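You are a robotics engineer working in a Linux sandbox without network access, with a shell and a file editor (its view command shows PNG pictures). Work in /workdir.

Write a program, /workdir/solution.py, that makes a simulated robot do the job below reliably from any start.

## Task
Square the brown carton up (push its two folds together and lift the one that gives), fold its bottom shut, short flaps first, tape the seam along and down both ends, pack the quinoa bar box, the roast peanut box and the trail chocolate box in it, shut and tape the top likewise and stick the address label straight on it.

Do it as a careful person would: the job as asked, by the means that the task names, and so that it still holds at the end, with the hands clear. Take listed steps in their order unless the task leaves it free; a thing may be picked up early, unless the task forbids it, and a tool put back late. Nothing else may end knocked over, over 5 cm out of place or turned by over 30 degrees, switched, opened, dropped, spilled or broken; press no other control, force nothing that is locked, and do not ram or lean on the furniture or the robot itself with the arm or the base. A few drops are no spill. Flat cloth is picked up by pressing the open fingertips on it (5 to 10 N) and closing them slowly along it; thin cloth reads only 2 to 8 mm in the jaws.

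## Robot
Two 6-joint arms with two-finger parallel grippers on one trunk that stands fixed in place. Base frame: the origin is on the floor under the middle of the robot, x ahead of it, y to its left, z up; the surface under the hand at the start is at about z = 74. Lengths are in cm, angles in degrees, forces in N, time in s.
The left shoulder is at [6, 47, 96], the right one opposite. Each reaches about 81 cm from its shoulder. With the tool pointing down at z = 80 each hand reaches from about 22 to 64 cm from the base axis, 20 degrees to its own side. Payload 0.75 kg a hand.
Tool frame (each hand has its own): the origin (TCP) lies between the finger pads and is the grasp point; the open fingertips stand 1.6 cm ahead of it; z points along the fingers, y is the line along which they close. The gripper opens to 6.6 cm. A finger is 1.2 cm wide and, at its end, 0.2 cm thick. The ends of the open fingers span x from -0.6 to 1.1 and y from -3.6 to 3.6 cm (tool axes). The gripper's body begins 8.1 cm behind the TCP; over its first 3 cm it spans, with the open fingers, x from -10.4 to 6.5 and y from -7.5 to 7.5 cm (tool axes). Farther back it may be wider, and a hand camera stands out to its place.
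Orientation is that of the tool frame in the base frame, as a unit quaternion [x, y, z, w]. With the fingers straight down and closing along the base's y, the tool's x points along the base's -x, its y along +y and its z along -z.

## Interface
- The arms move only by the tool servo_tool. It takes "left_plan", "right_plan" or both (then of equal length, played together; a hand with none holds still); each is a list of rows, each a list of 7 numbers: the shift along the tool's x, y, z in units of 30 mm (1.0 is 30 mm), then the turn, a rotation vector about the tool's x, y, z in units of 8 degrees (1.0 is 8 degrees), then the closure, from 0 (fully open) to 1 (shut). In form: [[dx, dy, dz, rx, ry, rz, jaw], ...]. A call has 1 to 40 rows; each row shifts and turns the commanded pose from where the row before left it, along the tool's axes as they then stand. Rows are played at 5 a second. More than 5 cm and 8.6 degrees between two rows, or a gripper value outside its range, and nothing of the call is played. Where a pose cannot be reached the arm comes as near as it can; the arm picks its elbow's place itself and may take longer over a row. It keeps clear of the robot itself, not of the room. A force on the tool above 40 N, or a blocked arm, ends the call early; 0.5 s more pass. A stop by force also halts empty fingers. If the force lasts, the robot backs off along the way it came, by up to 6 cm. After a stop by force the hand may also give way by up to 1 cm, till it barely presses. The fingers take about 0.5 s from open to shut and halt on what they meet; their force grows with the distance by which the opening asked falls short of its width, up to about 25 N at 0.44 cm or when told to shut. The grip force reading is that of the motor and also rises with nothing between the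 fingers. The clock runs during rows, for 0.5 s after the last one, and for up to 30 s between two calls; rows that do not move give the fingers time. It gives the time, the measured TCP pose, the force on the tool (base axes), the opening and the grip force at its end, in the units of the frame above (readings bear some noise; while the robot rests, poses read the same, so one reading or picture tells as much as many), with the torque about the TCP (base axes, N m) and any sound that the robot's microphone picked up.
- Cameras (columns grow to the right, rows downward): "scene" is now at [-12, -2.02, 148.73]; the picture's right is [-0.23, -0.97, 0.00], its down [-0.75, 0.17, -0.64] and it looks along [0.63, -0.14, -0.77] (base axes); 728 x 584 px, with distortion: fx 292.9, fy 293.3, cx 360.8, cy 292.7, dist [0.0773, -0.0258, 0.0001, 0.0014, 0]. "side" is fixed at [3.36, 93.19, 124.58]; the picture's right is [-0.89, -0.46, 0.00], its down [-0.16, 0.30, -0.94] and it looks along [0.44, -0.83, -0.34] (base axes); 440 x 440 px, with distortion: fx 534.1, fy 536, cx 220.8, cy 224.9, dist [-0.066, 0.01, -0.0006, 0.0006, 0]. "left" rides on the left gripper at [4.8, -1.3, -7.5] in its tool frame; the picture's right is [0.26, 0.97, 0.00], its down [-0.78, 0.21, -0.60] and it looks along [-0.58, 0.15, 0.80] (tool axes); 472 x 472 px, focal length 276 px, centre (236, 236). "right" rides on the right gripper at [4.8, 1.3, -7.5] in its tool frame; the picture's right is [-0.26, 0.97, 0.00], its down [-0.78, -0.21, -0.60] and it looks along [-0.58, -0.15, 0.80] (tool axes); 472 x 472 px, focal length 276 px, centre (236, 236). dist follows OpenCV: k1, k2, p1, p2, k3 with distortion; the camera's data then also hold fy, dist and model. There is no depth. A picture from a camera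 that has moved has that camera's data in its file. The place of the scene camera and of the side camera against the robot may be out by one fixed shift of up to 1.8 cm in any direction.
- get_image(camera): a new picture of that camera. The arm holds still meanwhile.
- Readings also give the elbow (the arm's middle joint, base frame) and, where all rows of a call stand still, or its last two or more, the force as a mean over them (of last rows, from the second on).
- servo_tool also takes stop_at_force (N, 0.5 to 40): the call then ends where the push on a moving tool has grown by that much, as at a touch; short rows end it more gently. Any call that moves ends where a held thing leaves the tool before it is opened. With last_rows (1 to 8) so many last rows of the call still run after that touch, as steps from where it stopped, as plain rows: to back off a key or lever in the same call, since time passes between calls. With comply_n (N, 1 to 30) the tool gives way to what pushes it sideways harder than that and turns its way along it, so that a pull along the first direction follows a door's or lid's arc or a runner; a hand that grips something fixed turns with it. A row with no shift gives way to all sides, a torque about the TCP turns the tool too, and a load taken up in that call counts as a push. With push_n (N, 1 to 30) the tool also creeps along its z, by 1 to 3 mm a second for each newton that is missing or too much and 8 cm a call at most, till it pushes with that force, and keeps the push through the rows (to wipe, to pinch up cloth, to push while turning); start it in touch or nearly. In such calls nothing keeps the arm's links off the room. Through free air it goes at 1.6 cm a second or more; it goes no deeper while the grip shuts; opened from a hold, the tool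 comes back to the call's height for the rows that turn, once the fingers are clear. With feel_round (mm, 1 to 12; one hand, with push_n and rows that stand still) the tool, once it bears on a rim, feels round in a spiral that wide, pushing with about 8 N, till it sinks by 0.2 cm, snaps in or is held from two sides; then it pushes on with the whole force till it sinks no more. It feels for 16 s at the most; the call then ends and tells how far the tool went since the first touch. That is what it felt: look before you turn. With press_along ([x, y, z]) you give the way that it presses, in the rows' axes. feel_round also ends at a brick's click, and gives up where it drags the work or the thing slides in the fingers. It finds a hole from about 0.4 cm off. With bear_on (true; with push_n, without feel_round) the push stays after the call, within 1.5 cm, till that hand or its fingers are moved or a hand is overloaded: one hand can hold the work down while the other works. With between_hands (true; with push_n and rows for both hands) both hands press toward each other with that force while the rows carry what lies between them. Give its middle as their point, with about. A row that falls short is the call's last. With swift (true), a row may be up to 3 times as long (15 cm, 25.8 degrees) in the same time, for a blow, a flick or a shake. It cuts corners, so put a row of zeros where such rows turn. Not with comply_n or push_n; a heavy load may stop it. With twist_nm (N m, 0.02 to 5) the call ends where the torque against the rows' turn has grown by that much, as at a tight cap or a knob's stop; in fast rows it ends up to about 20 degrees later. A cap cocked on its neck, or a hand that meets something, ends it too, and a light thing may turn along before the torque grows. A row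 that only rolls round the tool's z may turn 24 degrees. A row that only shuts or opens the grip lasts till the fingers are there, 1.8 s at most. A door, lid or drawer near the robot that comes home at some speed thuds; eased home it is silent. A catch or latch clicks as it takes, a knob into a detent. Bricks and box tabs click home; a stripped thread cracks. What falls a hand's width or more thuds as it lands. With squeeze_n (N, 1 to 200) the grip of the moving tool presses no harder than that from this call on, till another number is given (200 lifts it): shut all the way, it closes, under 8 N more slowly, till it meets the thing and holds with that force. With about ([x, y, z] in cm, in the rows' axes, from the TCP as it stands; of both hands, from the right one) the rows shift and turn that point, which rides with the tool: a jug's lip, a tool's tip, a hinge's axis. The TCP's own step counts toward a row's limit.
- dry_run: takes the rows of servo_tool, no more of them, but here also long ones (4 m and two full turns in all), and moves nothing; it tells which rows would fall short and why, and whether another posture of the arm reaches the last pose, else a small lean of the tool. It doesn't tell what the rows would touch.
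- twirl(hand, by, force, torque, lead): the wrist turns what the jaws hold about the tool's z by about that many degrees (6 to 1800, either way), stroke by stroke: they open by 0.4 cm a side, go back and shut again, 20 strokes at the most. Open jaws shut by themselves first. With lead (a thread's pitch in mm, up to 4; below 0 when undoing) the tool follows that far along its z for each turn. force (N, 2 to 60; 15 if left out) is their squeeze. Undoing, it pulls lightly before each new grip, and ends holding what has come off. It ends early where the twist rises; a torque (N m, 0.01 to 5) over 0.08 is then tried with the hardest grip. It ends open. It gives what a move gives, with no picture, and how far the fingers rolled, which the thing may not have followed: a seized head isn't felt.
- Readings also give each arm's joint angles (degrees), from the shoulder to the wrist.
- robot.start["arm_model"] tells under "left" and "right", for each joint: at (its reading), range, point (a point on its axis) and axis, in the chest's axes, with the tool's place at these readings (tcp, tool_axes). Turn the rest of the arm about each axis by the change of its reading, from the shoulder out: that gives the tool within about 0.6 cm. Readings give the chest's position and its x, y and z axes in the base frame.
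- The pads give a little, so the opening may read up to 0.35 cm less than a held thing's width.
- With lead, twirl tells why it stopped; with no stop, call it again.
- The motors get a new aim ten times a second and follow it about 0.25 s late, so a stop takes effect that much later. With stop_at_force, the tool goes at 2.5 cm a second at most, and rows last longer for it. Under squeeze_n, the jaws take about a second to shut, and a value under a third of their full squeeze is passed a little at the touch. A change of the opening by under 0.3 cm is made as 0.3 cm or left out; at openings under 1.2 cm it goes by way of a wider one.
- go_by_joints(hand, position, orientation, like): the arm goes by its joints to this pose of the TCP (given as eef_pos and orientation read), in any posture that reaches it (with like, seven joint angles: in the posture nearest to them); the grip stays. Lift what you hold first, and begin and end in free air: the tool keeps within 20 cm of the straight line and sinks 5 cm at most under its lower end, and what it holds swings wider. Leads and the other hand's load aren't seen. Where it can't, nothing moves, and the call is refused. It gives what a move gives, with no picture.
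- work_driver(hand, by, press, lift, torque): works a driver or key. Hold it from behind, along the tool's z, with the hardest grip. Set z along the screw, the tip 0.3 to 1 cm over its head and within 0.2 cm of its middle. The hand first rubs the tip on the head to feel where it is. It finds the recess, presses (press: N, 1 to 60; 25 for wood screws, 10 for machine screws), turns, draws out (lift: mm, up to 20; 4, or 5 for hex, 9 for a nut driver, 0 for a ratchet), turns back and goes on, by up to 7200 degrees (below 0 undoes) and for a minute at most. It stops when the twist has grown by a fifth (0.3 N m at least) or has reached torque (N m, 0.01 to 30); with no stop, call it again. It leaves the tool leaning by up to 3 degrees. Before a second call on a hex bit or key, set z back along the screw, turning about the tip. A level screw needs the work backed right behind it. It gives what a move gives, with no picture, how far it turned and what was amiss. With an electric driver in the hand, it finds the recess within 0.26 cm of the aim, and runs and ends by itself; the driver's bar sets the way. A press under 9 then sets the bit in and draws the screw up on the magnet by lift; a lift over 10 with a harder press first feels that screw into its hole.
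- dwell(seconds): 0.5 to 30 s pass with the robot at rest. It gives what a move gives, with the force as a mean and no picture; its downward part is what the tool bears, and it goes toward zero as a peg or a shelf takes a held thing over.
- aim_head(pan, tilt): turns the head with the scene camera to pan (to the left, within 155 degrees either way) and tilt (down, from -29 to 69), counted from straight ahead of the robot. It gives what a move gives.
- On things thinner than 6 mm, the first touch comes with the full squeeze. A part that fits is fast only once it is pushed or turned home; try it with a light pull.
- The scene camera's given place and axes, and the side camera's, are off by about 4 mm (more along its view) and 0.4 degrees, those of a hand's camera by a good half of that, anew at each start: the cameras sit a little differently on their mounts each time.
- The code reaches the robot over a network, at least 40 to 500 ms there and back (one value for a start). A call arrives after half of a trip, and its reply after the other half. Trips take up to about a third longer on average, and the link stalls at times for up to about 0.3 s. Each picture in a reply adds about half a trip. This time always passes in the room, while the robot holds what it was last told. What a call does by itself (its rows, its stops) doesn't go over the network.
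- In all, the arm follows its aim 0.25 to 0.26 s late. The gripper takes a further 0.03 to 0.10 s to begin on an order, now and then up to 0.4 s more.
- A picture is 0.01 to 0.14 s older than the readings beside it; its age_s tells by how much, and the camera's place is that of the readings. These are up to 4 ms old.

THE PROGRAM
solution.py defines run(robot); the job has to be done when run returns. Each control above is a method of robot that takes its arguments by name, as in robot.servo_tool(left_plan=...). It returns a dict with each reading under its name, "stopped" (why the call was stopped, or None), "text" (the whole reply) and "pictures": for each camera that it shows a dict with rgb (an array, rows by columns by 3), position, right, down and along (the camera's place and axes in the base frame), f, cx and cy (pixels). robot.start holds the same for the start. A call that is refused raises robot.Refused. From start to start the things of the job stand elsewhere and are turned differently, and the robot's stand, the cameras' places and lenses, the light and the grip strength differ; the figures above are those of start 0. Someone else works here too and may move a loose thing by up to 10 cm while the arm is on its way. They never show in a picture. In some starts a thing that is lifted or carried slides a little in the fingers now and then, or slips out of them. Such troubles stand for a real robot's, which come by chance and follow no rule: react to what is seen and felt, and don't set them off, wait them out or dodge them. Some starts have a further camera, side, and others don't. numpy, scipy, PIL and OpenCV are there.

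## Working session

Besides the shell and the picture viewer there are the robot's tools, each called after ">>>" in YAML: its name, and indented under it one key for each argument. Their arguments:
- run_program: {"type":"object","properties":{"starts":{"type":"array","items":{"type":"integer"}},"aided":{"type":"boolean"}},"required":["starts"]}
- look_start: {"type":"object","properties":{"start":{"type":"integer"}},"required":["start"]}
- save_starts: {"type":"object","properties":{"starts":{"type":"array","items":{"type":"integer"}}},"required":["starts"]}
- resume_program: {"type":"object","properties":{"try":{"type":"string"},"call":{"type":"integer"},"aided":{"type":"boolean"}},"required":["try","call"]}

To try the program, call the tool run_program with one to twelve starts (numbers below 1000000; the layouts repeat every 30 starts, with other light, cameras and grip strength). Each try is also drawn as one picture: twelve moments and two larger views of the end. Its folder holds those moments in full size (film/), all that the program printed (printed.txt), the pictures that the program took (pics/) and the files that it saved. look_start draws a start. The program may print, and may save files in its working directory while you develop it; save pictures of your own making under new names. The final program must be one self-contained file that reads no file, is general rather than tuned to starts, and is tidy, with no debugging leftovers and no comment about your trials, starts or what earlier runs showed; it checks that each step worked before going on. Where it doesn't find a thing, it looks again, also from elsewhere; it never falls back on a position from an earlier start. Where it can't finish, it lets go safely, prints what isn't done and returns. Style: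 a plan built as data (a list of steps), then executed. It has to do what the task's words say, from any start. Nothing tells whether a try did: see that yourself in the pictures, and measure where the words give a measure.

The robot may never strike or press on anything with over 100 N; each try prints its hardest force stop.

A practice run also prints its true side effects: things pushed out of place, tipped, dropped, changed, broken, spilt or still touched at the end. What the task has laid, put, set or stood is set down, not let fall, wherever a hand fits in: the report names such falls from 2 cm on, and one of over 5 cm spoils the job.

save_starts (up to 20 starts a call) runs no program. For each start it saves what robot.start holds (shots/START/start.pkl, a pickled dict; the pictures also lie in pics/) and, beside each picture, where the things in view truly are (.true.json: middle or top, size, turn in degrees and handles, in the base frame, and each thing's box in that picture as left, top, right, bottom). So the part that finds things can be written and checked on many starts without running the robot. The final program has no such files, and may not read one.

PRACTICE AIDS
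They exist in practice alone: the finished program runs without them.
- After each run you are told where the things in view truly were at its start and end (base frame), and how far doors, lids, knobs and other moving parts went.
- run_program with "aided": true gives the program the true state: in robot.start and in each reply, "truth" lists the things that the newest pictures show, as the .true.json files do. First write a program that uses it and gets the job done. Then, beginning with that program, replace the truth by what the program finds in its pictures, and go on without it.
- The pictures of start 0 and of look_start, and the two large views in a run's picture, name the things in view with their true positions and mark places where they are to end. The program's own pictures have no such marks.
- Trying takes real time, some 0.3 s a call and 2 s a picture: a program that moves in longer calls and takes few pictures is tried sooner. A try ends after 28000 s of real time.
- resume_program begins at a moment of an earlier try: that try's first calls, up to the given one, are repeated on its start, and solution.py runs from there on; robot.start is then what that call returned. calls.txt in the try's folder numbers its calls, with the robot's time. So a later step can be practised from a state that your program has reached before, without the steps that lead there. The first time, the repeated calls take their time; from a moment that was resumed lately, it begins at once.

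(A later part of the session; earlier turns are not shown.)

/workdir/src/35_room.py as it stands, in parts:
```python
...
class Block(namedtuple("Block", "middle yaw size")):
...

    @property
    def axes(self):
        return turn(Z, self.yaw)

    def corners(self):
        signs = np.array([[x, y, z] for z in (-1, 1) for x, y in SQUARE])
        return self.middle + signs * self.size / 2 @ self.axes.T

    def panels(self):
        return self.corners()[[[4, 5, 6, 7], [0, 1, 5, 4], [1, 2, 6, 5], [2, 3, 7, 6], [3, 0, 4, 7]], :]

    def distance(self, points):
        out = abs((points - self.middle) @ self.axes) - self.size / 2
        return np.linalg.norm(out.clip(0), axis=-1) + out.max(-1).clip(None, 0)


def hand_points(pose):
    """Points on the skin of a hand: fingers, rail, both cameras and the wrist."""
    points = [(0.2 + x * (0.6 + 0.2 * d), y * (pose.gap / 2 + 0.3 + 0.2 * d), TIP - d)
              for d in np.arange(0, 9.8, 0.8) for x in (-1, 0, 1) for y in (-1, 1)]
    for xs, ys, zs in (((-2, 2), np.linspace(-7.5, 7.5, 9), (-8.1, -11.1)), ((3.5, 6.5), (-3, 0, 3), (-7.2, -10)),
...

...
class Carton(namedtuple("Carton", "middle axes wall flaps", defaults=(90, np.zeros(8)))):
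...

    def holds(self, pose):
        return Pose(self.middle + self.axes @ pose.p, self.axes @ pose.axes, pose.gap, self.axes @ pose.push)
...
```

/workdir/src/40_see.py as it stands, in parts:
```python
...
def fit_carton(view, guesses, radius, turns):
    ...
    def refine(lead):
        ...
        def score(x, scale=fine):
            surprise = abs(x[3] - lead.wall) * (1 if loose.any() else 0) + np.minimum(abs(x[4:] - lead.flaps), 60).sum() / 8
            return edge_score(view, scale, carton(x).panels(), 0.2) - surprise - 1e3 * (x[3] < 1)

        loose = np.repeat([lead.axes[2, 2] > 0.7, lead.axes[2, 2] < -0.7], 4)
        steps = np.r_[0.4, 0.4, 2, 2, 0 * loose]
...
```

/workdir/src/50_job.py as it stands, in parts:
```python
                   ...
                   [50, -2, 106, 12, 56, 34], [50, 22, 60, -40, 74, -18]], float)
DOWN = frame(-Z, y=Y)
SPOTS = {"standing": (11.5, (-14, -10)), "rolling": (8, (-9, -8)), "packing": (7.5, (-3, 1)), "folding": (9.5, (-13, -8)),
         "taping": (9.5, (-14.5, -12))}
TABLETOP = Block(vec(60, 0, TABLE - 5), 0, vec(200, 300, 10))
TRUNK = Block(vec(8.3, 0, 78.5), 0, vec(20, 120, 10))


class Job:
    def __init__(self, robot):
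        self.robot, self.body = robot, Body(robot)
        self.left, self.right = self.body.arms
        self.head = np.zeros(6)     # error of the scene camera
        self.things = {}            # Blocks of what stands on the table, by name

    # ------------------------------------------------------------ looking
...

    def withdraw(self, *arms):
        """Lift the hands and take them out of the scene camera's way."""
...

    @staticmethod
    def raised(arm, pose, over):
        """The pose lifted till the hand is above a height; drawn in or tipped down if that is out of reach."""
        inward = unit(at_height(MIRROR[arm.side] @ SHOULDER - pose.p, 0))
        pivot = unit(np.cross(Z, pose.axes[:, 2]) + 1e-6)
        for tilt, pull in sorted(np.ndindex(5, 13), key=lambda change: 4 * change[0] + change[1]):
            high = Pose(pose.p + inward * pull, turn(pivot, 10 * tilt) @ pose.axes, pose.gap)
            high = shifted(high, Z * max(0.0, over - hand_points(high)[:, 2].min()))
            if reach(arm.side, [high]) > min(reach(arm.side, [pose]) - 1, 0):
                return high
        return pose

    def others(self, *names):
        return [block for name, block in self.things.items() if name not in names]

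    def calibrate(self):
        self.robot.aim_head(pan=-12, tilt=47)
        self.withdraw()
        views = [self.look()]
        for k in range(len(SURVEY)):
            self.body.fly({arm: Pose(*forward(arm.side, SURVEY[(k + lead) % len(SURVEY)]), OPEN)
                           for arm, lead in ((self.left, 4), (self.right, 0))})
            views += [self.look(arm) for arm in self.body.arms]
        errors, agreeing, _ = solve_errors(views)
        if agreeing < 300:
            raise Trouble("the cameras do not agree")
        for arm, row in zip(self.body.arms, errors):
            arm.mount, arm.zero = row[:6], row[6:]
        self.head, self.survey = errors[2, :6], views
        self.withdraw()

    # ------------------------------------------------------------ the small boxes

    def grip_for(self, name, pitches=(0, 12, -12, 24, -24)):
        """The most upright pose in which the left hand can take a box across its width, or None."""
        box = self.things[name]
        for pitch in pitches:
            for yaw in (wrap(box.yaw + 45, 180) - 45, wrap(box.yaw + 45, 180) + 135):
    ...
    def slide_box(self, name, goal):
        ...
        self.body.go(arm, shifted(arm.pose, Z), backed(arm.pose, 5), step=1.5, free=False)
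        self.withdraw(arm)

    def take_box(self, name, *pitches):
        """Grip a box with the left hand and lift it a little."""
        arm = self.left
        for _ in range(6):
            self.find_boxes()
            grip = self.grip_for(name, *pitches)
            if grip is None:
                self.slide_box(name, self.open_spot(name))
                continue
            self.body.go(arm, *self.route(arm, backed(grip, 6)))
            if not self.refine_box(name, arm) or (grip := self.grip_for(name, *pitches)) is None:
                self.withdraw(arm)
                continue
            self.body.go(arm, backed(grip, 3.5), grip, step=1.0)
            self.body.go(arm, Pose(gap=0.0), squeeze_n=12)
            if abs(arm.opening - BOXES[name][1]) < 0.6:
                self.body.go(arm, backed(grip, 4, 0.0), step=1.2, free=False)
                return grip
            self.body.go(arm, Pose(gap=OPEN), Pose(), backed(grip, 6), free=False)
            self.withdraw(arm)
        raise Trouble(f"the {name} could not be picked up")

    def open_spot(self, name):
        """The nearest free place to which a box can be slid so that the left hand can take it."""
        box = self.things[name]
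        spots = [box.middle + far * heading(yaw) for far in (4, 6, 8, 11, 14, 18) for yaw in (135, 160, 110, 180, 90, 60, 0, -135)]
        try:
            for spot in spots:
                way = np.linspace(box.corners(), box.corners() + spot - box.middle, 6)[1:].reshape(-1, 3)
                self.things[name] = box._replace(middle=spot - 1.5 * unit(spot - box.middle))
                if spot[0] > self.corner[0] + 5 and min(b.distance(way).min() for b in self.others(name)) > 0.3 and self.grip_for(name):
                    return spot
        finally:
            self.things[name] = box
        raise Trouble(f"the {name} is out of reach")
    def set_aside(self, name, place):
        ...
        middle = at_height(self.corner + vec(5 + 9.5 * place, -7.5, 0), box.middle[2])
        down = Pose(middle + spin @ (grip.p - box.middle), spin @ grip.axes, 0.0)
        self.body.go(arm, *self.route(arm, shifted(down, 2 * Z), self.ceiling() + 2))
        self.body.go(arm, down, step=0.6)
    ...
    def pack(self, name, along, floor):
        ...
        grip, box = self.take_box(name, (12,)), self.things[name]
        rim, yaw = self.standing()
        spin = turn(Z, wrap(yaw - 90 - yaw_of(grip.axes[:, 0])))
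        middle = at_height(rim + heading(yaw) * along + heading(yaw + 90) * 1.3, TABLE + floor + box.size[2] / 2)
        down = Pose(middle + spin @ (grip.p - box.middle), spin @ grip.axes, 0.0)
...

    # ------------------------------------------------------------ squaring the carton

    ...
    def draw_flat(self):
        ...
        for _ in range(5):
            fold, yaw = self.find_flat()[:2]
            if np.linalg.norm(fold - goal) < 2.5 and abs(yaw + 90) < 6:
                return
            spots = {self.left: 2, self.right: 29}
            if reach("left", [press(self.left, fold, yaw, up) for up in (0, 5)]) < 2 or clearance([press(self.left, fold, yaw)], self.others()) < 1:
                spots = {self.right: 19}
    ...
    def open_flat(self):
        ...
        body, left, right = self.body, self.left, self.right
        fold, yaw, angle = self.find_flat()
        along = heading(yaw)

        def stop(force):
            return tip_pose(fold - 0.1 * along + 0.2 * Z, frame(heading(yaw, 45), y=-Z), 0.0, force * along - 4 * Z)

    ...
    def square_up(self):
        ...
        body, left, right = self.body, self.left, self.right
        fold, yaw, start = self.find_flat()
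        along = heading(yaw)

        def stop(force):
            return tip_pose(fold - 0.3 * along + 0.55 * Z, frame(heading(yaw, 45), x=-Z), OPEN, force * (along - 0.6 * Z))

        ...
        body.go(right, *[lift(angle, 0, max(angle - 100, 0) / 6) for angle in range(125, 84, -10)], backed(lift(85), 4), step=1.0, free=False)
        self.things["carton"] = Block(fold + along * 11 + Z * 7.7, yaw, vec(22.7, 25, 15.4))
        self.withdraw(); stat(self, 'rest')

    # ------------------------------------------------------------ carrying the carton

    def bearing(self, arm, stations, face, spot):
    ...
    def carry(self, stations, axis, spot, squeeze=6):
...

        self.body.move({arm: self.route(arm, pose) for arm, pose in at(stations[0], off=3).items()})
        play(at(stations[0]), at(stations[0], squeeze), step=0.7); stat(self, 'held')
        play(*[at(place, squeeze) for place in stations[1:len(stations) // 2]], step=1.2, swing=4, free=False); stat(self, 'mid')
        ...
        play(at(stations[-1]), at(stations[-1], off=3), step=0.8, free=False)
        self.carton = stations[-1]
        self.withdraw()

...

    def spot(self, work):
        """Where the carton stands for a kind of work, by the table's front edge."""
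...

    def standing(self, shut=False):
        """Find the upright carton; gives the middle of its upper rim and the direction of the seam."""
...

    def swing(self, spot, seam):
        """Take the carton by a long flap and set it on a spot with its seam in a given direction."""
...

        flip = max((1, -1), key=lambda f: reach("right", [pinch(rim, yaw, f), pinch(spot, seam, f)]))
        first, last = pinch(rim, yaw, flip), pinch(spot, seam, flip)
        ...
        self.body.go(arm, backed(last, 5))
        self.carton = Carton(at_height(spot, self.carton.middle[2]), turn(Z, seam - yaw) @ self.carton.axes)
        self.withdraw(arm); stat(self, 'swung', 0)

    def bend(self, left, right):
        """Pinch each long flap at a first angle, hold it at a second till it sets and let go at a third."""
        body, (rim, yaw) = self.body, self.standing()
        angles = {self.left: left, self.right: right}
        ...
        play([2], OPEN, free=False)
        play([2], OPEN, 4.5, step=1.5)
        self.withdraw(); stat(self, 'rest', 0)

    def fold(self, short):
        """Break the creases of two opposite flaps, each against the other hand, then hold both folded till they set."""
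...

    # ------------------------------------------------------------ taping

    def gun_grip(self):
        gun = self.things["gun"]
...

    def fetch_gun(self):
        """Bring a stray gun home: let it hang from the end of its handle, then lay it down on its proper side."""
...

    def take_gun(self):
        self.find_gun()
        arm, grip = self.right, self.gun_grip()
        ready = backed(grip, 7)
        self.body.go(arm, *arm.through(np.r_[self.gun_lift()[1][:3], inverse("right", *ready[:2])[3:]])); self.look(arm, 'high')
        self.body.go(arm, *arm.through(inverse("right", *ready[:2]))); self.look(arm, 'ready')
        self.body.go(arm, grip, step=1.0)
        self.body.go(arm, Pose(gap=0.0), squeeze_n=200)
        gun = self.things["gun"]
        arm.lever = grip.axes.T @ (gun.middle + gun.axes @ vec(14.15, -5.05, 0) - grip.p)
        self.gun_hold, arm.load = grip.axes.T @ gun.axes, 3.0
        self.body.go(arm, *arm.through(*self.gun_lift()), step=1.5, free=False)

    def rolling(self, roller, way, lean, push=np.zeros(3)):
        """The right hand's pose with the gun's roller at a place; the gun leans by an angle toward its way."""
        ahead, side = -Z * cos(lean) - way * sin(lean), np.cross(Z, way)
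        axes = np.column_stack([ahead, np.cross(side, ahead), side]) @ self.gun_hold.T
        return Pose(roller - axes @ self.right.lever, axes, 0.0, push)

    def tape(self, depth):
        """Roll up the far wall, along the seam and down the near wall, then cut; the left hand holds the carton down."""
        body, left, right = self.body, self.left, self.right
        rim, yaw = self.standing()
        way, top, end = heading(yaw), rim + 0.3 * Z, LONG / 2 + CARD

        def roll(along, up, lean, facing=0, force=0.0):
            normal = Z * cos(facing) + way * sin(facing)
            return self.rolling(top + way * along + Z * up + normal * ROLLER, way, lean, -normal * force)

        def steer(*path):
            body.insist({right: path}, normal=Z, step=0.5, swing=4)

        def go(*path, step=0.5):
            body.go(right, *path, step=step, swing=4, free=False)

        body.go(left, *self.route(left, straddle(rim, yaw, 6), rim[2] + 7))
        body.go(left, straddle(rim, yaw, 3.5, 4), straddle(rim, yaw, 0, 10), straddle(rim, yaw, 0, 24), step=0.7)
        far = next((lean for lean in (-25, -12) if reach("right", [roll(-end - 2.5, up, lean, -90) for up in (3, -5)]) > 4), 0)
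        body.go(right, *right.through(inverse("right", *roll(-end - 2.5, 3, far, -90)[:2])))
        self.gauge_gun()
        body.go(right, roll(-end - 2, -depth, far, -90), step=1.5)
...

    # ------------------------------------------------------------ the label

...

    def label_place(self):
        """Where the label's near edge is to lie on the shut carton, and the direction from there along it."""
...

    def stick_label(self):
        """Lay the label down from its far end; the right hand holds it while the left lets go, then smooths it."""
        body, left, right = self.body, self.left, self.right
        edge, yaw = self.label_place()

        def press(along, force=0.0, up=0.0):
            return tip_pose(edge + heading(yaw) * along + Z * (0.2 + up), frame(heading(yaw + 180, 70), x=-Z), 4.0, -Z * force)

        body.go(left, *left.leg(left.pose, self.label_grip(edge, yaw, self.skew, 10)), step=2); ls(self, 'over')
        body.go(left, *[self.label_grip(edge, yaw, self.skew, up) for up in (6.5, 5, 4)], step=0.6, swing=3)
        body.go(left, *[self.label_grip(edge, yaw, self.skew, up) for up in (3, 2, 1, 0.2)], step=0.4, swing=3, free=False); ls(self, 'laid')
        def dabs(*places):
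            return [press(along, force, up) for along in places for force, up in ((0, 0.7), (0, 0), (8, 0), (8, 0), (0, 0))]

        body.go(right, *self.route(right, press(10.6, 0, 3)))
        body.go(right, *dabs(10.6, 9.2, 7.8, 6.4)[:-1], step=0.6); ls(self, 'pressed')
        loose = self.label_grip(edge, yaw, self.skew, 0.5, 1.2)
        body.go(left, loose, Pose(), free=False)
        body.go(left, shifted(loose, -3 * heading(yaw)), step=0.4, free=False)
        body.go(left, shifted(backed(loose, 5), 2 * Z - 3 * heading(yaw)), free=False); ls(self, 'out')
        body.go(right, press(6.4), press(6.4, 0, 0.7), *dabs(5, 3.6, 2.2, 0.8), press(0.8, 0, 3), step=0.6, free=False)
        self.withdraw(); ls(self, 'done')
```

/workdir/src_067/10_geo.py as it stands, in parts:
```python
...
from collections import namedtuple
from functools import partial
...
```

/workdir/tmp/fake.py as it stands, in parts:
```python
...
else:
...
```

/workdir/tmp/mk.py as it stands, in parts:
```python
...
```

```bash
cd /workdir && cat > tmp/x.py <<'E'
exec(open('tmp/lib.py').read())
for run in ('053_start3','066_start0'):
    L=load(run); T={}; last=''
    for v in L['views']:
        F=v['truth']; T.update(F)
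        if not v['step'].startswith(('pack','bend','fold_True','swing_fold')) or 'brown carton' not in F: continue
        c=F['brown carton']; yaw=wrap(c['yaw']-90,180)+90; m=v['world']['carton'][1]; t=vec(*c['centre']); n=heading(yaw+90); t=at_height(t+n*7.67*np.sign((m-t)@n),74)
        o=' '.join(f"{k[:2]}{(vec(*F[k]['centre'])-t)@turn(Z,yaw)}y{wrap(F[k]['yaw']-yaw-90,180):.0f}t{F[k]['tilt']}" for k in BOXES if k in F and np.linalg.norm(F[k]['centre']-t)<11)
        if o and (o!=last or 'both' in v['name']) and v['name'][4:-4] in('','both'): print(run[:3],v['name'][:-4],c['centre'][2],o,[F[k]['now'] for k in ('left top flap','right top flap','left bottom flap','right bottom flap') if k in F]); last=o
E
python3 tmp/x.py | sed 's/  */ /g'; grep -A9 "fold_False+" runs/066_start0/printed.txt | cut -c1-330
```

```text
053 322l 79.2 qu[3.6 1.5 3. ]y1t0 [0.2, 89.9, 89.9]
053 325l 79.2 qu[3.4 1.4 2.6]y1t7 [0.1, 0.2, 89.9]
053 352l 79.2 ro[-2.3 1.2 3. ]y1t0 qu[3.4 1.4 2.6]y1t7 [0.1, 89.9, 89.9]
053 355l 79.2 ro[-2.4 1.2 2.6]y0t6 qu[3.5 1.3 2.6]y2t8 [0.1, 0.2, 89.9]
053 369l 79.2 ro[-2.4 1.2 2.6]y0t6 qu[3.5 1.3 2.6]y2t8 tr[0.6 1.3 6.3]y1t0 [0.2, 89.9, 89.9]
053 372l 79.2 ro[-2.4 1.2 2.6]y0t6 qu[3.5 1.3 2.6]y2t8 tr[0.6 1.3 6. ]y1t2 [0.1, 0.2, 89.9]
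053 397s 79.2 ro[-2.5 0.8 2.6]y1t6 qu[3.4 1.1 2.6]y4t8 tr[-0.3 0.6 6. ]y2t5 []
053 440sboth 79.2 ro[-2.4 0.9 2.6]y1t6 qu[3.4 1.2 2.6]y4t7 tr[-0.5 0.4 5.9]y3t6 [145.5, 146.2, 89.7, 89.7]
066 342l 79.3 qu[3.4 1. 2.7]y0t1 [-0.7, 89.9, 89.9]
066 345l 79.2 qu[3.2 1.1 2.6]y0t8 [0.0, -0.7, 89.8]
066 359l 79.2 ro[-2.5 1.2 3.3]y0t0 qu[3.1 1.1 2.6]y0t8 [0.0, 89.7, 89.7]
066 362l 79.2 ro[-2.5 1.1 2.6]y0t5 qu[3.3 1. 2.6]y1t8 [0.0, -0.7, 89.7]
066 376l 79.2 ro[-2.5 1.1 2.6]y1t6 qu[3.3 1. 2.6]y1t8 tr[0.6 1.2 6.1]y0t0 [-0.7, 89.7, 89.7]
066 379l 79.2 ro[-2.5 1.1 2.6]y0t6 qu[3.3 1. 2.6]y1t8 tr[0.6 1.3 6. ]y0t1 [0.0, -0.7, 89.7]
066 394s 79.2 ro[-2.5 1.1 2.6]y1t6 qu[3.4 1. 2.6]y2t4 tr[0.6 1.4 6. ]y1t1 []
066 404s 79.2 ro[-2.5 1.1 2.6]y0t5 qu[3.2 1. 2.6]y1t8 tr[0.3 1.3 6. ]y-1t2 [0.0]
066 447sboth 79.2 ro[-2.5 1.1 2.6]y0t5 qu[3.3 1. 2.6]y1t0 tr[-0.6 0.6 6.1]y-2t2 [147.1, 134.5, 89.7, 89.7]
-- fold_False+ from call 461
#470 down [31.0, -20.6, 79.2] 136.0 90 {'leftT': 89.1, 'frontT': 51.6, 'rightT': 86.3} L tip[41.9 -9.2 87.3] lag[ 0.2 -0.  -0.1] F[ 2.  0. -1.] R tip[ 34.  -17.3  88.5] lag[-0.1 -0.2 -0.3] F[-3. -3.  6.]
#473 let [31.0, -20.6, 79.2] 136.0 90 {'leftT': 89.1, 'frontT': 19.7, 'rightT': 81.2} 
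#480 down [31.0, -20.4, 79.2] 135.0 90 {'leftT': 89.1, 'frontT': 24.5, 'backT': 22.3, 'rightT': 82.8} L tip[ 41.6 -11.   88.7] lag[-2.7 -1.4 -0.5] F[ 5. 12.  7.] R tip[ 31.9 -19.6  87. ] lag[0.  0.2 0.2] F[-1. -7.  2.]
#483 let [30.5, -20.4, 79.2] 135.0 90 {'leftT': 89.1, 'frontT': 19.7, 'backT': 12.2, 'rightT': 81.5} 
#487 both [27.2, -22.6, 79.2] 131.0 90 {'leftT': 90.0, 'frontT': 90.3, 'backT': 12.2, 'rightT': 90.0} L tip[ 39.2 -12.2  84.2] lag[-0.9 -0.8  0.9] F[-2.  6.  6.] R tip[ 34.4 -17.   84.6] lag[0.  0.1 0.4] F[-2. -2. 10.]
#491 folded [25.3, -23.7, 79.2] 125.0 90 {'leftT': 89.2, 'frontT': 51.4, 'backT': 12.2, 'rightT': 85.9} 
-- take_gun+ from call 491
-- tape_3.0+ from call 499
pivot 11.427154610545166
```

```bash
cd /workdir && cat >> src/40_see.py <<'E'


def taped(view, spots, across):
    """Whether tape lies at each of some spots on the seam's line: it differs in colour from the card on both sides."""
    saturation = colours(view.rgb)[1]
    card_left, left, right, card_right = sample(saturation, view.project(spots + vec(-4, -1.3, 1.3, 4)[:, None, None] * across))
    return (left + right - card_left - card_right) / 2
E
cat > tmp/x.py <<'E'
exec(open('tmp/lib.py').read())
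ims=[]
for run in ('051_start3','055_start3','056_start3','057_start3','066_start0','058_start7'):
    V=load(run)['views']
    for v in V:
        if v['name'][4:-4] not in('far','gun') and v['name'] not in('232s.png','235s.png'): continue
        w=view(run,v); _,m,A=v['world']['carton'][:3]
        if not v['side']: f,q=fit_carton(w,[Carton(m,A,87.5,np.r_[[90]*4,[90*(A[2,2]<0)]*4])],4,[-4,0,4])
        yaw=wrap(yaw_of(f.axes[:,0])-130,180)+130; rim=f.middle+5*Z; way=heading(yaw)
        S=[[(-11.35,-d) for d in(2.8,1)]] if v['side'] else [[(a,.4) for a in np.linspace(-10.4,10.4,12)],[(11.35,-d) for d in(1,2.8)]]
        P=[np.array([rim+way*a+Z*u for a,u in s]) for s in S]
        print(run[:3],v['name'],f.flaps[:2] if A[2,2]>0 else f.flaps[4:6],*[(100*taped(w,p,heading(yaw+90))).round().astype(int) for p in P]); k=200 if v['side'] else 60
        ims.append(crop(w,P[0].mean(0),k,k,130/k,np.vstack(P),run[:3]+v['name']))
sheet(ims,6)
E
python3 tmp/x.py
```

```text
051 232s.png [50.  55.5] [ -2   0   3   5  20   9  30  26   2   3 -13  -4] [0 0]
051 271sgun.png [16.5 68. ] [24 29 29 28 27 27 25 24 23 22 20 17] [38 38]
051 274rfar.png [16.5 68. ] [33 35]
055 530sgun.png [21.5 65. ] [25 29 29 29 28 27 27 26 25 24 23 18] [40 40]
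055 533rfar.png [21.5 65. ] [33 33]
066 235s.png [50.5 54.5] [ 2  4  7  8 27  3 26 33  9  8  6 -2] [0 1]
066 290sgun.png [85. 89.] [29 32 32 31 31  2  0  0  0  1  0  0] [0 1]
066 293rfar.png [85. 89.] [-1 -2]
066 546sgun.png [ 52. -40.] [-2 -2 -2 -2  1  5  5  3 -2 -2 -3 -4] [0 2]
066 549rfar.png [ 52. -40.] [5 5]
058 244sgun.png [58.5 69. ] [ 3  1 -4 -5 -1  0  1 -2  0 -1  1  2] [0 1]
```

View /workdir/tmp/t.png

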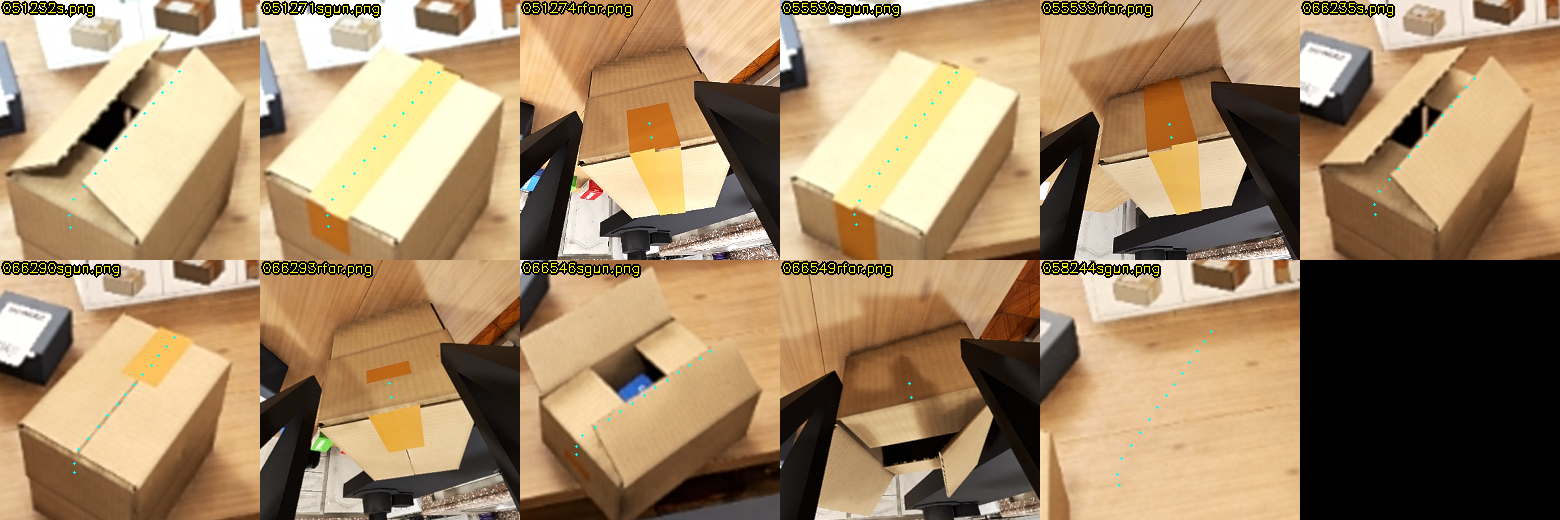

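```bash
cd /workdir && cp -r src src_068 && python3 - <<'E'
import re
s=open('src/40_see.py').read()
s=s.replace("return (left + right - card_left - card_right) / 2","return abs(left + right - card_left - card_right) > 0.18")
s=s.replace("loose = np.repeat([lead.axes[2, 2] > 0.7, lead.axes[2, 2] < -0.7], 4)","loose = lead.upper & (lead.flaps < 90)")
s=s.replace("surprise = abs(x[3] - lead.wall) * (1 if loose.any() else 0) +","surprise = abs(x[3] - lead.wall) * (not lead.lying) +")
s+='''

def printed_on(view, patch):
    """Whether a flat patch shows black print."""
    grid = np.array([(x, y, 0) for x, y in product(np.linspace(-0.35, 0.35, 24), repeat=2)])
    red = sample(blur(view.rgb[..., 0], 0.5), view.project(patch.middle + grid * patch.size @ patch.axes.T))
    return np.percentile(red, 8) < 0.87 * np.percentile(red, 85)
'''
open('src/40_see.py','w').write(s)
s=open('src/35_room.py').read()
s=s.replace('''    def holds(self, pose):''','''    @property
    def lying(self):
        return abs(self.axes[2, 1]) > 0.7

    @property
    def upper(self):
        """Which of the flaps are uppermost."""
        return np.repeat([self.axes[2, 2] > 0.7, self.axes[2, 2] < -0.7], 4)

    @property
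    def seam(self):
        """The middle of the upper rim and the direction of the seam."""
        return self.middle + Z * DEEP / 2, wrap(yaw_of(self.axes[:, 0]) - 130, 180) + 130

    def block(self):
        yaw = yaw_of(self.axes[:, int(abs(self.axes[2, 0]) > 0.7)])
        corners = self.panels().reshape(-1, 3) @ turn(Z, yaw)
        return Block(turn(Z, yaw) @ (corners.min(0) + corners.max(0)) / 2, yaw, np.ptp(corners, axis=0))

    def holds(self, pose):''')
s=s.replace('''def hand_points(pose):''','''TABLETOP = Block(vec(60, 0, TABLE - 5), 0, vec(200, 300, 10))
TRUNK = Block(vec(8.3, 0, 78.5), 0, vec(20, 120, 10))


def hand_points(pose):''')
open('src/35_room.py','w').write(s)

s=open('src/50_job.py').read()
s=re.sub(r"; (stat|gs|gg|ls)\(self, '\w+'(, 0)?\)","",s); s=re.sub(r"\n +stat\(self, '\w+'(, 0)?\)","",s)
s=re.sub(r"; self\.look\(arm(, '\w+')?\)","",s); s=re.sub(r"; print\(.*","",s); s=re.sub(r"\n +print\(.*","",s)
def rep(a,b,new):
    global s
    i=s.index(a); j=s.index(b,i) if b else len(s); s=s[:i]+new+s[j:]
def sub(a,b):
    global s
    assert a in s,a
    s=s.replace(a,b)
rep('TABLETOP = ','\n\nclass Job','')
sub('''        self.things = {}            # Blocks of what stands on the table, by name
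''','''        self.corner = None          # near left corner of the table
        self.things = {}            # Blocks of what stands on the table, by name
        self.carton = None          # the carton as last seen
        self.hoped = []             # where it may have been taken since
        self.flaps = np.zeros(8)    # the angles at which its flaps should rest
        self.bare = set(range(len(TAPE_SPOTS)))
        self.home = None            # where the tape gun belongs
        self.gun_hold = None        # the gun's axes in the hand
        self.put_back = {}          # for each hand that carries something, how to set it down again
        self.attempt = 0
''')
sub('''    def withdraw(self, *arms):''','''    def seek(self, name, fit):
        """Find a thing with the scene camera; failing that, look again, and then from above with each hand."""
        for arm in (None, None, *self.body.arms):
            if arm is not None:
                self.body.go(arm, *self.route(arm, Pose(MIRROR[arm.side] @ vec(30, -26, 110), DOWN, OPEN)))
            found = fit(self.look(arm))
            if arm is not None:
                self.withdraw(arm)
            if found is not None:
                return found
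        raise Trouble(f"the {name} was not found")

    def on_table(self, view):
        return within(view, Block(self.corner + vec(21, -55, 2), 0, vec(42, 110, 4)))

    def find_box(self, name):
        """Look for one box; the others are noted where they show."""
        def fit(view):
            region = self.on_table(view) & ~within(view, self.things["gun"])
            boxes = {other: fit_box(view, other, region) for other in BOXES if other == name or other in self.things}
            self.things.update({other: box for other, box in boxes.items() if box is not None})
            return boxes[name]

        return self.seek(name, fit)

    def find_gun(self):
        self.things["gun"] = self.seek("tape gun", lambda view: fit_gun(view, self.on_table(view)))
        return self.things["gun"]

    def label_in(self, view):
        return fit_label(view, within(view, Block(self.corner + vec(26, -30, FEEDER[2]), 0, vec(30, 36, 0))))

    def find_label(self):
        label = self.seek("address label", self.label_in)
        self.things["label"], self.things["feeder"] = label, feeder_of(label)
        return label

    def find_carton(self):
        guesses = [guess._replace(wall=wall, flaps=self.flaps) for guess in [self.carton] + self.hoped
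                   for wall in ((2, 14, 24, 40, 60, 78, 90) if guess.lying else (guess.wall,))]

        def fit(view):
            for radius, spin in ((12, 24), (24, 72)):
                found, seen = fit_carton(view, guesses, radius, range(-spin, spin + 1, 4))
                if seen > 0.3:
                    return found
            return None

        self.carton, self.hoped = self.seek("carton", fit), []
        self.things["carton"] = self.carton._replace(flaps=self.flaps).block()
        return self.carton

    def find_flat(self):
        """Find the lying carton; gives its left fold, the direction to the other fold and the angle of its walls."""
        carton = self.find_carton()
        along = carton.axes[:, 0]
        return at_height(carton.middle - along * (LONG + WIDE * cos(carton.wall)) / 2, TABLE), yaw_of(along), carton.wall

    def find_seam(self):
        if not self.find_carton().upper.any():
            raise Trouble("the carton is not upright")
        return self.carton.seam

    def glance(self, view):
        """Follow a slight shift of the shut carton while the hands are over it; tells whether it is still there."""
        found, seen = fit_carton(view, [self.carton._replace(flaps=np.where(self.carton.upper, 90, self.flaps))], 2, (-4, 0, 4))
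        if seen > 0.3:
            self.carton = found
        return seen > 0.3

    def take_stock(self):
        self.corner = find_corner(self.look())
        self.home = self.find_gun()
        self.carton = Carton(self.corner + vec(17, -62, 0), np.column_stack([-Y, Z, -X]))
        self.find_carton()
        self.find_label()
        for name in BOXES:
            self.find_box(name)

    # ------------------------------------------------------------ moving about

    def retreat(self):
        """After a trouble: ease off, come clear, set down what is still held and withdraw."""
        body = self.body
        body.relax()
        body.move({arm: [arm.pose] for arm in body.arms}, free=False)
        loaded = [arm for arm in self.put_back if arm.opening > 1]
        for arm in body.arms:
            if arm not in loaded:
                arm.lever, arm.load, gap = Z * TIP, 0.0, max(arm.gap, 2.0)
                clear = shifted(backed(arm.pose, 3), Z, gap)
                body.go(arm, Pose(gap=gap), Pose(), *[clear] * (reach(arm.side, [clear]) > 0), free=False)
                self.withdraw(arm)
        chores, self.put_back = [self.put_back[arm] for arm in loaded], {}
        for chore in chores:
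            chore()

    def withdraw(self, *arms):''')
sub("self.head, self.survey = errors[2, :6], views","self.head = errors[2, :6]")
rep('''        for _ in range(6):
            self.find_boxes()''','    def open_spot','''        for _ in range(6):
            self.find_box(name)
            grip = self.grip_for(name, *pitches)
            if grip is None:
                self.slide_box(name, self.open_spot(name, *pitches))
                continue
            self.body.go(arm, *self.route(arm, backed(grip, 6)))
            view, box = self.look(arm), self.things[name]
            self.things[name] = box = fit_box(view, name, within(view, box._replace(size=box.size + vec(4, 4, 0)))) or box
            grip = self.grip_for(name, *pitches) or grip
            self.body.go(arm, backed(grip, 3.5), grip, step=1.0)
            self.body.go(arm, Pose(gap=0.0), squeeze_n=12)
            if abs(arm.opening - box.size[1]) < 0.6:
                self.put_back[arm] = partial(self.set_down, grip)
                self.body.go(arm, backed(grip, 4, 0.0), step=1.2, free=False)
                return grip
            self.body.go(arm, Pose(gap=OPEN), Pose(), backed(grip, 6), free=False)
            self.withdraw(arm)
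        raise Trouble(f"the {name} could not be picked up")

    def set_down(self, pose):
        """Stand the box in the left hand on the table."""
        arm = self.left
        self.body.go(arm, *self.route(arm, shifted(pose, 2 * Z, 0.0), self.ceiling() + 2))
        self.body.go(arm, pose._replace(gap=0.0), step=0.6)
        self.put_back.pop(arm, None)
        self.body.go(arm, Pose(gap=OPEN), free=False)
        self.body.go(arm, backed(pose, 5, OPEN))
        self.withdraw(arm)

''')
sub("def open_spot(self, name):","def open_spot(self, name, *pitches):"); sub("and self.grip_for(name):","and self.grip_for(name, *pitches):")
rep('''        down = Pose(middle + spin @ (grip.p - box.middle), spin @ grip.axes, 0.0)
        self.body.go(arm, *self.route(arm, shifted(down, 2''','    # ------------------------------------------------------------ squaring','''        self.set_down(Pose(middle + spin @ (grip.p - box.middle), spin @ grip.axes))
        if np.linalg.norm(self.find_box(name).middle - middle) > 5:
            raise Trouble(f"the {name} is still in the way")

    def pack(self, name, along, floor):
        """Set a box down crosswise in the carton, so far along the seam and so high above the table."""
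        body, arm = self.body, self.left
        rim, yaw = self.find_seam()
        grip, box = self.take_box(name, (12,)), self.things[name]
        spin = turn(Z, wrap(yaw - 90 - yaw_of(grip.axes[:, 0])))
        middle = at_height(rim + heading(yaw) * along + heading(yaw + 90) * 1.3, TABLE + floor + box.size[2] / 2)
        down = Pose(middle + spin @ (grip.p - box.middle), spin @ grip.axes, 0.0)
        over = shifted(down, Z * (rim[2] + 5 - down.p[2]))
        body.go(arm, *self.route(arm, over, self.ceiling() + 1))
        body.go(arm, shifted(down, 3 * Z), step=1.2)
        body.go(arm, shifted(down, 0.2 * Z), step=0.6, free=False)
        del self.things[name], self.put_back[arm]
        body.go(arm, Pose(gap=box.size[1] + 0.6), Pose(), free=False)
        body.go(arm, shifted(down, 3 * Z, arm.gap), over._replace(gap=arm.gap), step=1.5, free=False)
        view = self.look(arm)
        self.withdraw(arm)
        if cover(view, np.cumsum(tinted(view.rgb, BOXES[name][1]), 1), Block(middle, yaw + 90, box.size).corners()) < 8:
            raise Trouble(f"the {name} is not in the carton")

''')
sub('''            fold, yaw = self.find_flat()[:2]
            if np.linalg.norm(fold - goal) < 2.5 and abs(yaw + 90) < 6:''','''            fold, yaw, angle = self.find_flat()
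            if angle > AJAR or np.linalg.norm(fold - goal) < 2.5 and abs(yaw + 90) < 6:''')
sub("clearance([press(self.left, fold, yaw)], self.others()) < 1",'clearance([press(self.left, fold, yaw)], self.others("carton")) < 1')
sub('''        fold, yaw, angle = self.find_flat()
        along = heading(yaw)
''','''        fold, yaw, angle = self.find_flat()
        along = heading(yaw)
        if angle > AJAR:
            return
''')
sub('''        fold, yaw, start = self.find_flat()
        along = heading(yaw)
''','''        fold, yaw, start = self.find_flat()
        along = heading(yaw)
        if start < AJAR:
            raise Trouble("the carton has not opened")
''')
sub('''vec(22.7, 25, 15.4))
        self.withdraw()
''','''vec(22.7, 25, 15.4))
        self.withdraw()
        if self.find_carton().wall < 72:
            raise Trouble("the carton does not stay square")
''')
sub('DOWN = frame(-Z, y=Y)\n','''DOWN = frame(-Z, y=Y)
AJAR = 12       # least angle of the carton's walls at which a fingertip gets under the fold
END = LONG / 2 + CARD
TAPE_SPOTS = np.array([(-END, -2.8), (-END, -1), *[(along, 0.4) for along in np.linspace(-10.4, 10.4, 12)], (END, -1), (END, -2.8)])
''')
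rep('''        self.carton = stations[-1]
''','    def spot(self','''        self.withdraw()
        if self.find_carton().axes[2] @ stations[-1].axes[2] < 0.7:
            raise Trouble("the carton has not turned")

    def stand_up(self):
        """Turn the lying tube so that its bottom is up."""
        if self.find_carton().lying:
            self.carry(self.carton.way_to(self.spot("standing"), turn(Z, -90)), X, 3.3 * Z)

    def turn_over(self):
        """Roll the carton onto an end wall and from there onto its taped bottom."""
        carton = self.find_carton()
        near = -np.sign(carton.axes[1, 1])
        upright = turn(Z, -8) @ np.diag([-near, -near, 1.0])
        if carton.axes[2, 2] > 0.7:
            self.carry(carton.way_to(self.spot("rolling"), turn(heading(82), 90) @ upright), Y, near * 6 * X - 1.5 * Z)
        if self.carton.axes[2, 2] > -0.7:
            self.carry(self.carton.way_to(self.spot("packing"), turn(heading(82), 180) @ upright), Y, -3.8 * Z)

''')
sub('''        self.body.move({arm: self.route(arm, pose) for arm, pose in at(stations[0], off=3).items()})
''','''        self.hoped = stations[-1:]
        self.body.move({arm: self.route(arm, pose) for arm, pose in at(stations[0], off=3).items()})
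''')
rep('    def standing(self','    def swing','''    def flap_of(self, arm, short):
        """The number of the upper flap on a hand's side."""
        carton = self.carton
        out = heading(carton.seam[1] - (0 if short else 90)) * (1 if arm is self.left else -1)
        return int(carton.upper.argmax() + (np.array([-Y, Y, X, -X]) @ carton.axes.T @ out).argmax())

    def check_flaps(self, short, angles, slack):
        """See that the flaps on the left and on the right rest near given angles."""
        numbers, before = [self.flap_of(arm, short) for arm in self.body.arms], self.flaps.copy()
        self.flaps[numbers] = angles
        if abs(self.find_carton().flaps[numbers] - angles).max() > slack and self.attempt < 2:
            self.flaps = before
            raise Trouble("a flap has sprung back")

''')
sub('''        rim, yaw = self.standing()

        def pinch(middle''','''        rim, yaw = self.find_seam()

        def arrived(rim, yaw):
            return np.linalg.norm(at_height(rim, 0) - spot) < 2.5 and abs(yaw - seam) < 7

        def pinch(middle''')
sub('''        flip = max((1, -1), key=lambda f: reach("right", [pinch(rim''','''        if arrived(rim, yaw):
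            return
        self.hoped = [self.carton._replace(middle=spot, axes=turn(Z, seam - yaw) @ self.carton.axes)]
        flip = max((1, -1), key=lambda f: reach("right", [pinch(rim''')
sub('''        self.carton = Carton(at_height(spot, self.carton.middle[2]), turn(Z, seam - yaw) @ self.carton.axes)
        self.withdraw(arm)
''','''        self.withdraw(arm)
        if not arrived(*self.find_seam()):
            raise Trouble("the carton did not come along")
''')
sub("self.body, self.standing()","self.body, self.find_seam()")
sub('''        play([2], OPEN, 4.5, step=1.5)
        self.withdraw()
''','''        play([2], OPEN, 4.5, step=1.5)
        self.withdraw()
        self.check_flaps(False, (left[2], right[2]), 20)
''')
rep('    def fold(self, short)','    # ------------------------------------------------------------ taping','''    def face_flaps(self, short):
        """Bring the hands beside two opposite flaps; gives a function that turns {arm: stages of flap_press} into paths."""
        rim, yaw = self.find_seam()
        presses = {arm: flap_press(arm.side, rim, yaw, short) for arm in self.body.arms}
        self.body.move({arm: self.route(arm, press(0, 0, 3)) for arm, press in presses.items()})
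        return lambda stages: {arm: [presses[arm](*stage) for stage in way] for arm, way in stages.items()}

    def break_crease(self, paths, folding, backing, radius, last):
        """Fold one flap against the other hand, which backs the carton at a distance from its own crease."""
        angles = range(10, last + 1, 10)
        self.body.move(paths({folding: [(0, 0, 2), (0, 0, 2), (0, 0)], backing: [(0, 0, 2), (0, 0, 2, radius), (0, 0, 0, radius)]}), step=0.8)
        self.body.insist(paths({folding: [(angle,) for angle in angles],
                                backing: [(0, max(cos(angle), 0), 0, radius) for angle in angles]}), step=0.8)

    def fold_short(self):
        """Break both creases, then hold the flaps well down in the carton, so that they spring back to level."""
        body, left, right = self.body, self.left, self.right
        paths = self.face_flaps(True)
        for folding, backing, radius in ((right, left, 3.0), (left, right, -0.8)):
            self.break_crease(paths, folding, backing, radius, 110)
            body.wait(10)
            body.relax()
            body.move(paths({folding: [(98, 0.4), (60, 0), (60, 0, 2)],
                             backing: [(0, 0.2, 0, radius), (0, 0, 0, radius), (0, 0, 2, radius)]}), step=0.8, free=False)
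        body.move(paths({left: [(60, 0, 2)] * 3 + [(60, 0)], right: [(0, 0, 2.5), (30, 0, 2), (60, 0, 2), (60, 0)]}), step=0.8)
        body.insist(paths({arm: [(angle, min(1, (angle - 60) / 25)) for angle in np.linspace(60, 145, 9)[1:]] for arm in body.arms}), step=0.8)
        body.wait(12)
        body.relax()
        body.move(paths({arm: [(angle, 0) for angle in range(135, 94, -10)] + [(90, 0, 2)] for arm in body.arms}), step=0.8, free=False)
        self.withdraw()
        self.check_flaps(True, (88, 88), 20)

    def fold_long(self):
        """Fold one long flap and press the short ones level with it, then fold the other; hold both till they set."""
        body, paths = self.body, self.face_flaps(False)
        first, second = body.arms if self.attempt % 2 else body.arms[::-1]
        self.break_crease(paths, first, second, 3.0, 50)
        if np.linalg.norm(first.lag) > 2:
            raise Trouble("a long flap is stuck")
        body.relax()
        body.move(paths({first: [(60,), (70,), (80,), (90,), (90, 3.4, 0, 5.2)],
                         second: [(0, share, 0, 3.0) for share in (0.5, 0.35, 0.2, 0)] + [(0, 0, 1.5, 3.0), (0, 0, 1.5), (0, 0)]}), step=0.8, free=False)
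        body.insist(paths({second: [(angle,) for angle in range(10, 51, 10)]}), step=0.8)
        if np.linalg.norm(second.lag) > 2:
            raise Trouble("a long flap is stuck")
        body.relax()
        body.move(paths({second: [(60,), (70,), (80,), (90,), (90, 1.3)], first: [(90, 3.4, 0, 5.2)] * 4 + [(90, 1.5, 0, 5.2)]}), step=0.8, free=False)
        body.wait(12)
        body.move(paths({arm: [(90, 0), (90, 0, 2), (90, 0, 3.5, 1.5)] for arm in body.arms}), step=0.8, free=False)
        self.withdraw()
        self.check_flaps(False, (53, 53), 17)

''')
rep('    def gun_grip(self)','    def fetch_gun','''    @staticmethod
    def gun_grip(gun):
        return Pose(gun.middle + gun.axes @ GUN_GRIP, frame(heading(gun.yaw, 52), y=-gun.axes[:, 1]), OPEN)

    def gun_lift(self, gun):
        """Joint angles with the gun just above a place, and high above it."""
        low = shifted(self.gun_grip(gun), 2.5 * Z)
        q = inverse("right", *low[:2])
        return q, np.r_[inverse("right", low.p + vec(-5, 0, 20), low.axes)[:3], q[3:]]

    def gun_approach(self, gun):
        """Joint angles with the open hand high above the gun, and just behind its handle."""
        q = inverse("right", *backed(self.gun_grip(gun), 7)[:2])
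        return np.r_[self.gun_lift(gun)[1][:3], q[3:]], q

''')
rep('    def take_gun(self)','    # ------------------------------------------------------------ the label','''    def take_gun(self):
        body, arm, gun = self.body, self.right, self.find_gun()
        body.go(arm, *arm.through(self.gun_approach(gun)[0]))
        view = self.look(arm)
        gun = fit_gun(view, within(view, gun._replace(size=gun.size + vec(20, 20, 0)))) or gun
        grip = self.gun_grip(gun)
        body.go(arm, *arm.through(self.gun_approach(gun)[1]))
        body.go(arm, grip, step=1.0)
        body.go(arm, Pose(gap=0.0), squeeze_n=200)
        if abs(arm.opening - 2.2) > 0.5:
            raise Trouble("the tape gun is not in the hand")
        self.put_back[arm] = self.put_gun
        self.gun_hold = grip.axes.T @ gun.axes @ turn(Y, 10)        # it tips till its handle meets the palm
        arm.lever, arm.load = self.gun_hold @ (ROLLER - GUN_GRIP), 3.0
        body.go(arm, *arm.through(*self.gun_lift(gun)), step=1.5, free=False)

    def put_gun(self):
        body, arm, grip = self.body, self.right, self.gun_grip(self.home)
        low = self.carton.seam[0][2] + 8 - (arm.pose.p + arm.pose.axes @ arm.lever)[2]
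        if low > 1:
            body.go(arm, shifted(arm.pose, low * Z), step=1.5)
        body.go(arm, *arm.through(self.gun_lift(self.home)[1]))
        body.go(arm, *arm.through(self.gun_lift(self.home)[0]), step=2)
        body.go(arm, grip._replace(gap=0.0), step=0.5, free=False)
        arm.lever, arm.load = Z * TIP, 0.0
        self.put_back.pop(arm, None)
        body.go(arm, grip._replace(gap=0.0), Pose(gap=OPEN), Pose(), backed(grip, 7), step=1.5, free=False)
        body.go(arm, *arm.through(self.gun_approach(self.home)[0]))
        self.things["gun"] = self.home
        self.withdraw(arm)

    def tape(self, depth):
        """Tape the seam and so far down both ends; the left hand holds the flaps and the carton down."""
        body, left = self.body, self.left
        rim, yaw = self.find_seam()
        body.go(left, *self.route(left, straddle(rim, yaw, 6), rim[2] + 7))
        body.go(left, straddle(rim, yaw, 3.5, 4), straddle(rim, yaw, 0, 10), straddle(rim, yaw, 0, 24), step=0.7)
        if not self.glance(self.look()) or left.lag[2] < -1.5:
            raise Trouble("the flaps are not held shut")
        self.take_gun()
        run = TapeRun(self, depth)
        run.far_half()
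        body.go(left, straddle(rim, yaw), straddle(rim, yaw, 3), steady(rim, yaw, 3), steady(rim, yaw), steady(rim, yaw, 0, 22), step=1.0, free=False)
        run.near_half()
        body.go(left, steady(rim, yaw), steady(rim, yaw, 4), free=False)
        self.withdraw(left)
        self.put_gun()

    def check_tape(self):
        """Look at the seam and at the near end, and with the right hand at the far end."""
        self.flaps[self.carton.upper] = 90
        arm, (rim, yaw) = self.right, self.find_seam()
        way, across = heading(yaw), heading(yaw + 90)
        spots = rim + TAPE_SPOTS @ [way, Z]
        near = taped(self.look(), spots[2:], across)
        self.body.go(arm, *self.route(arm, Pose(rim - 19 * way + 4 * Z, frame(heading(yaw, 75), x=-way), OPEN)))
        bare = set(np.flatnonzero(~np.r_[taped(self.look(arm), spots[:2], across), near]))
        self.withdraw(arm)
        self.bare = bare or set(range(len(spots)))
        if bare:
            raise Trouble("the tape has gaps")

''')
rep('    def label_place(self)',None,'''    def stick_label(self):
        """Peel the label off its feeder and lay it along the seam; the right hand holds it while the left lets go, then smooths it."""
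        body, left, right = self.body, self.left, self.right
        (rim, seam), label = self.find_seam(), self.find_label()
        patch = Block(rim + heading(seam - 90) * 3.1 + 0.45 * Z, seam - 180, LABEL)

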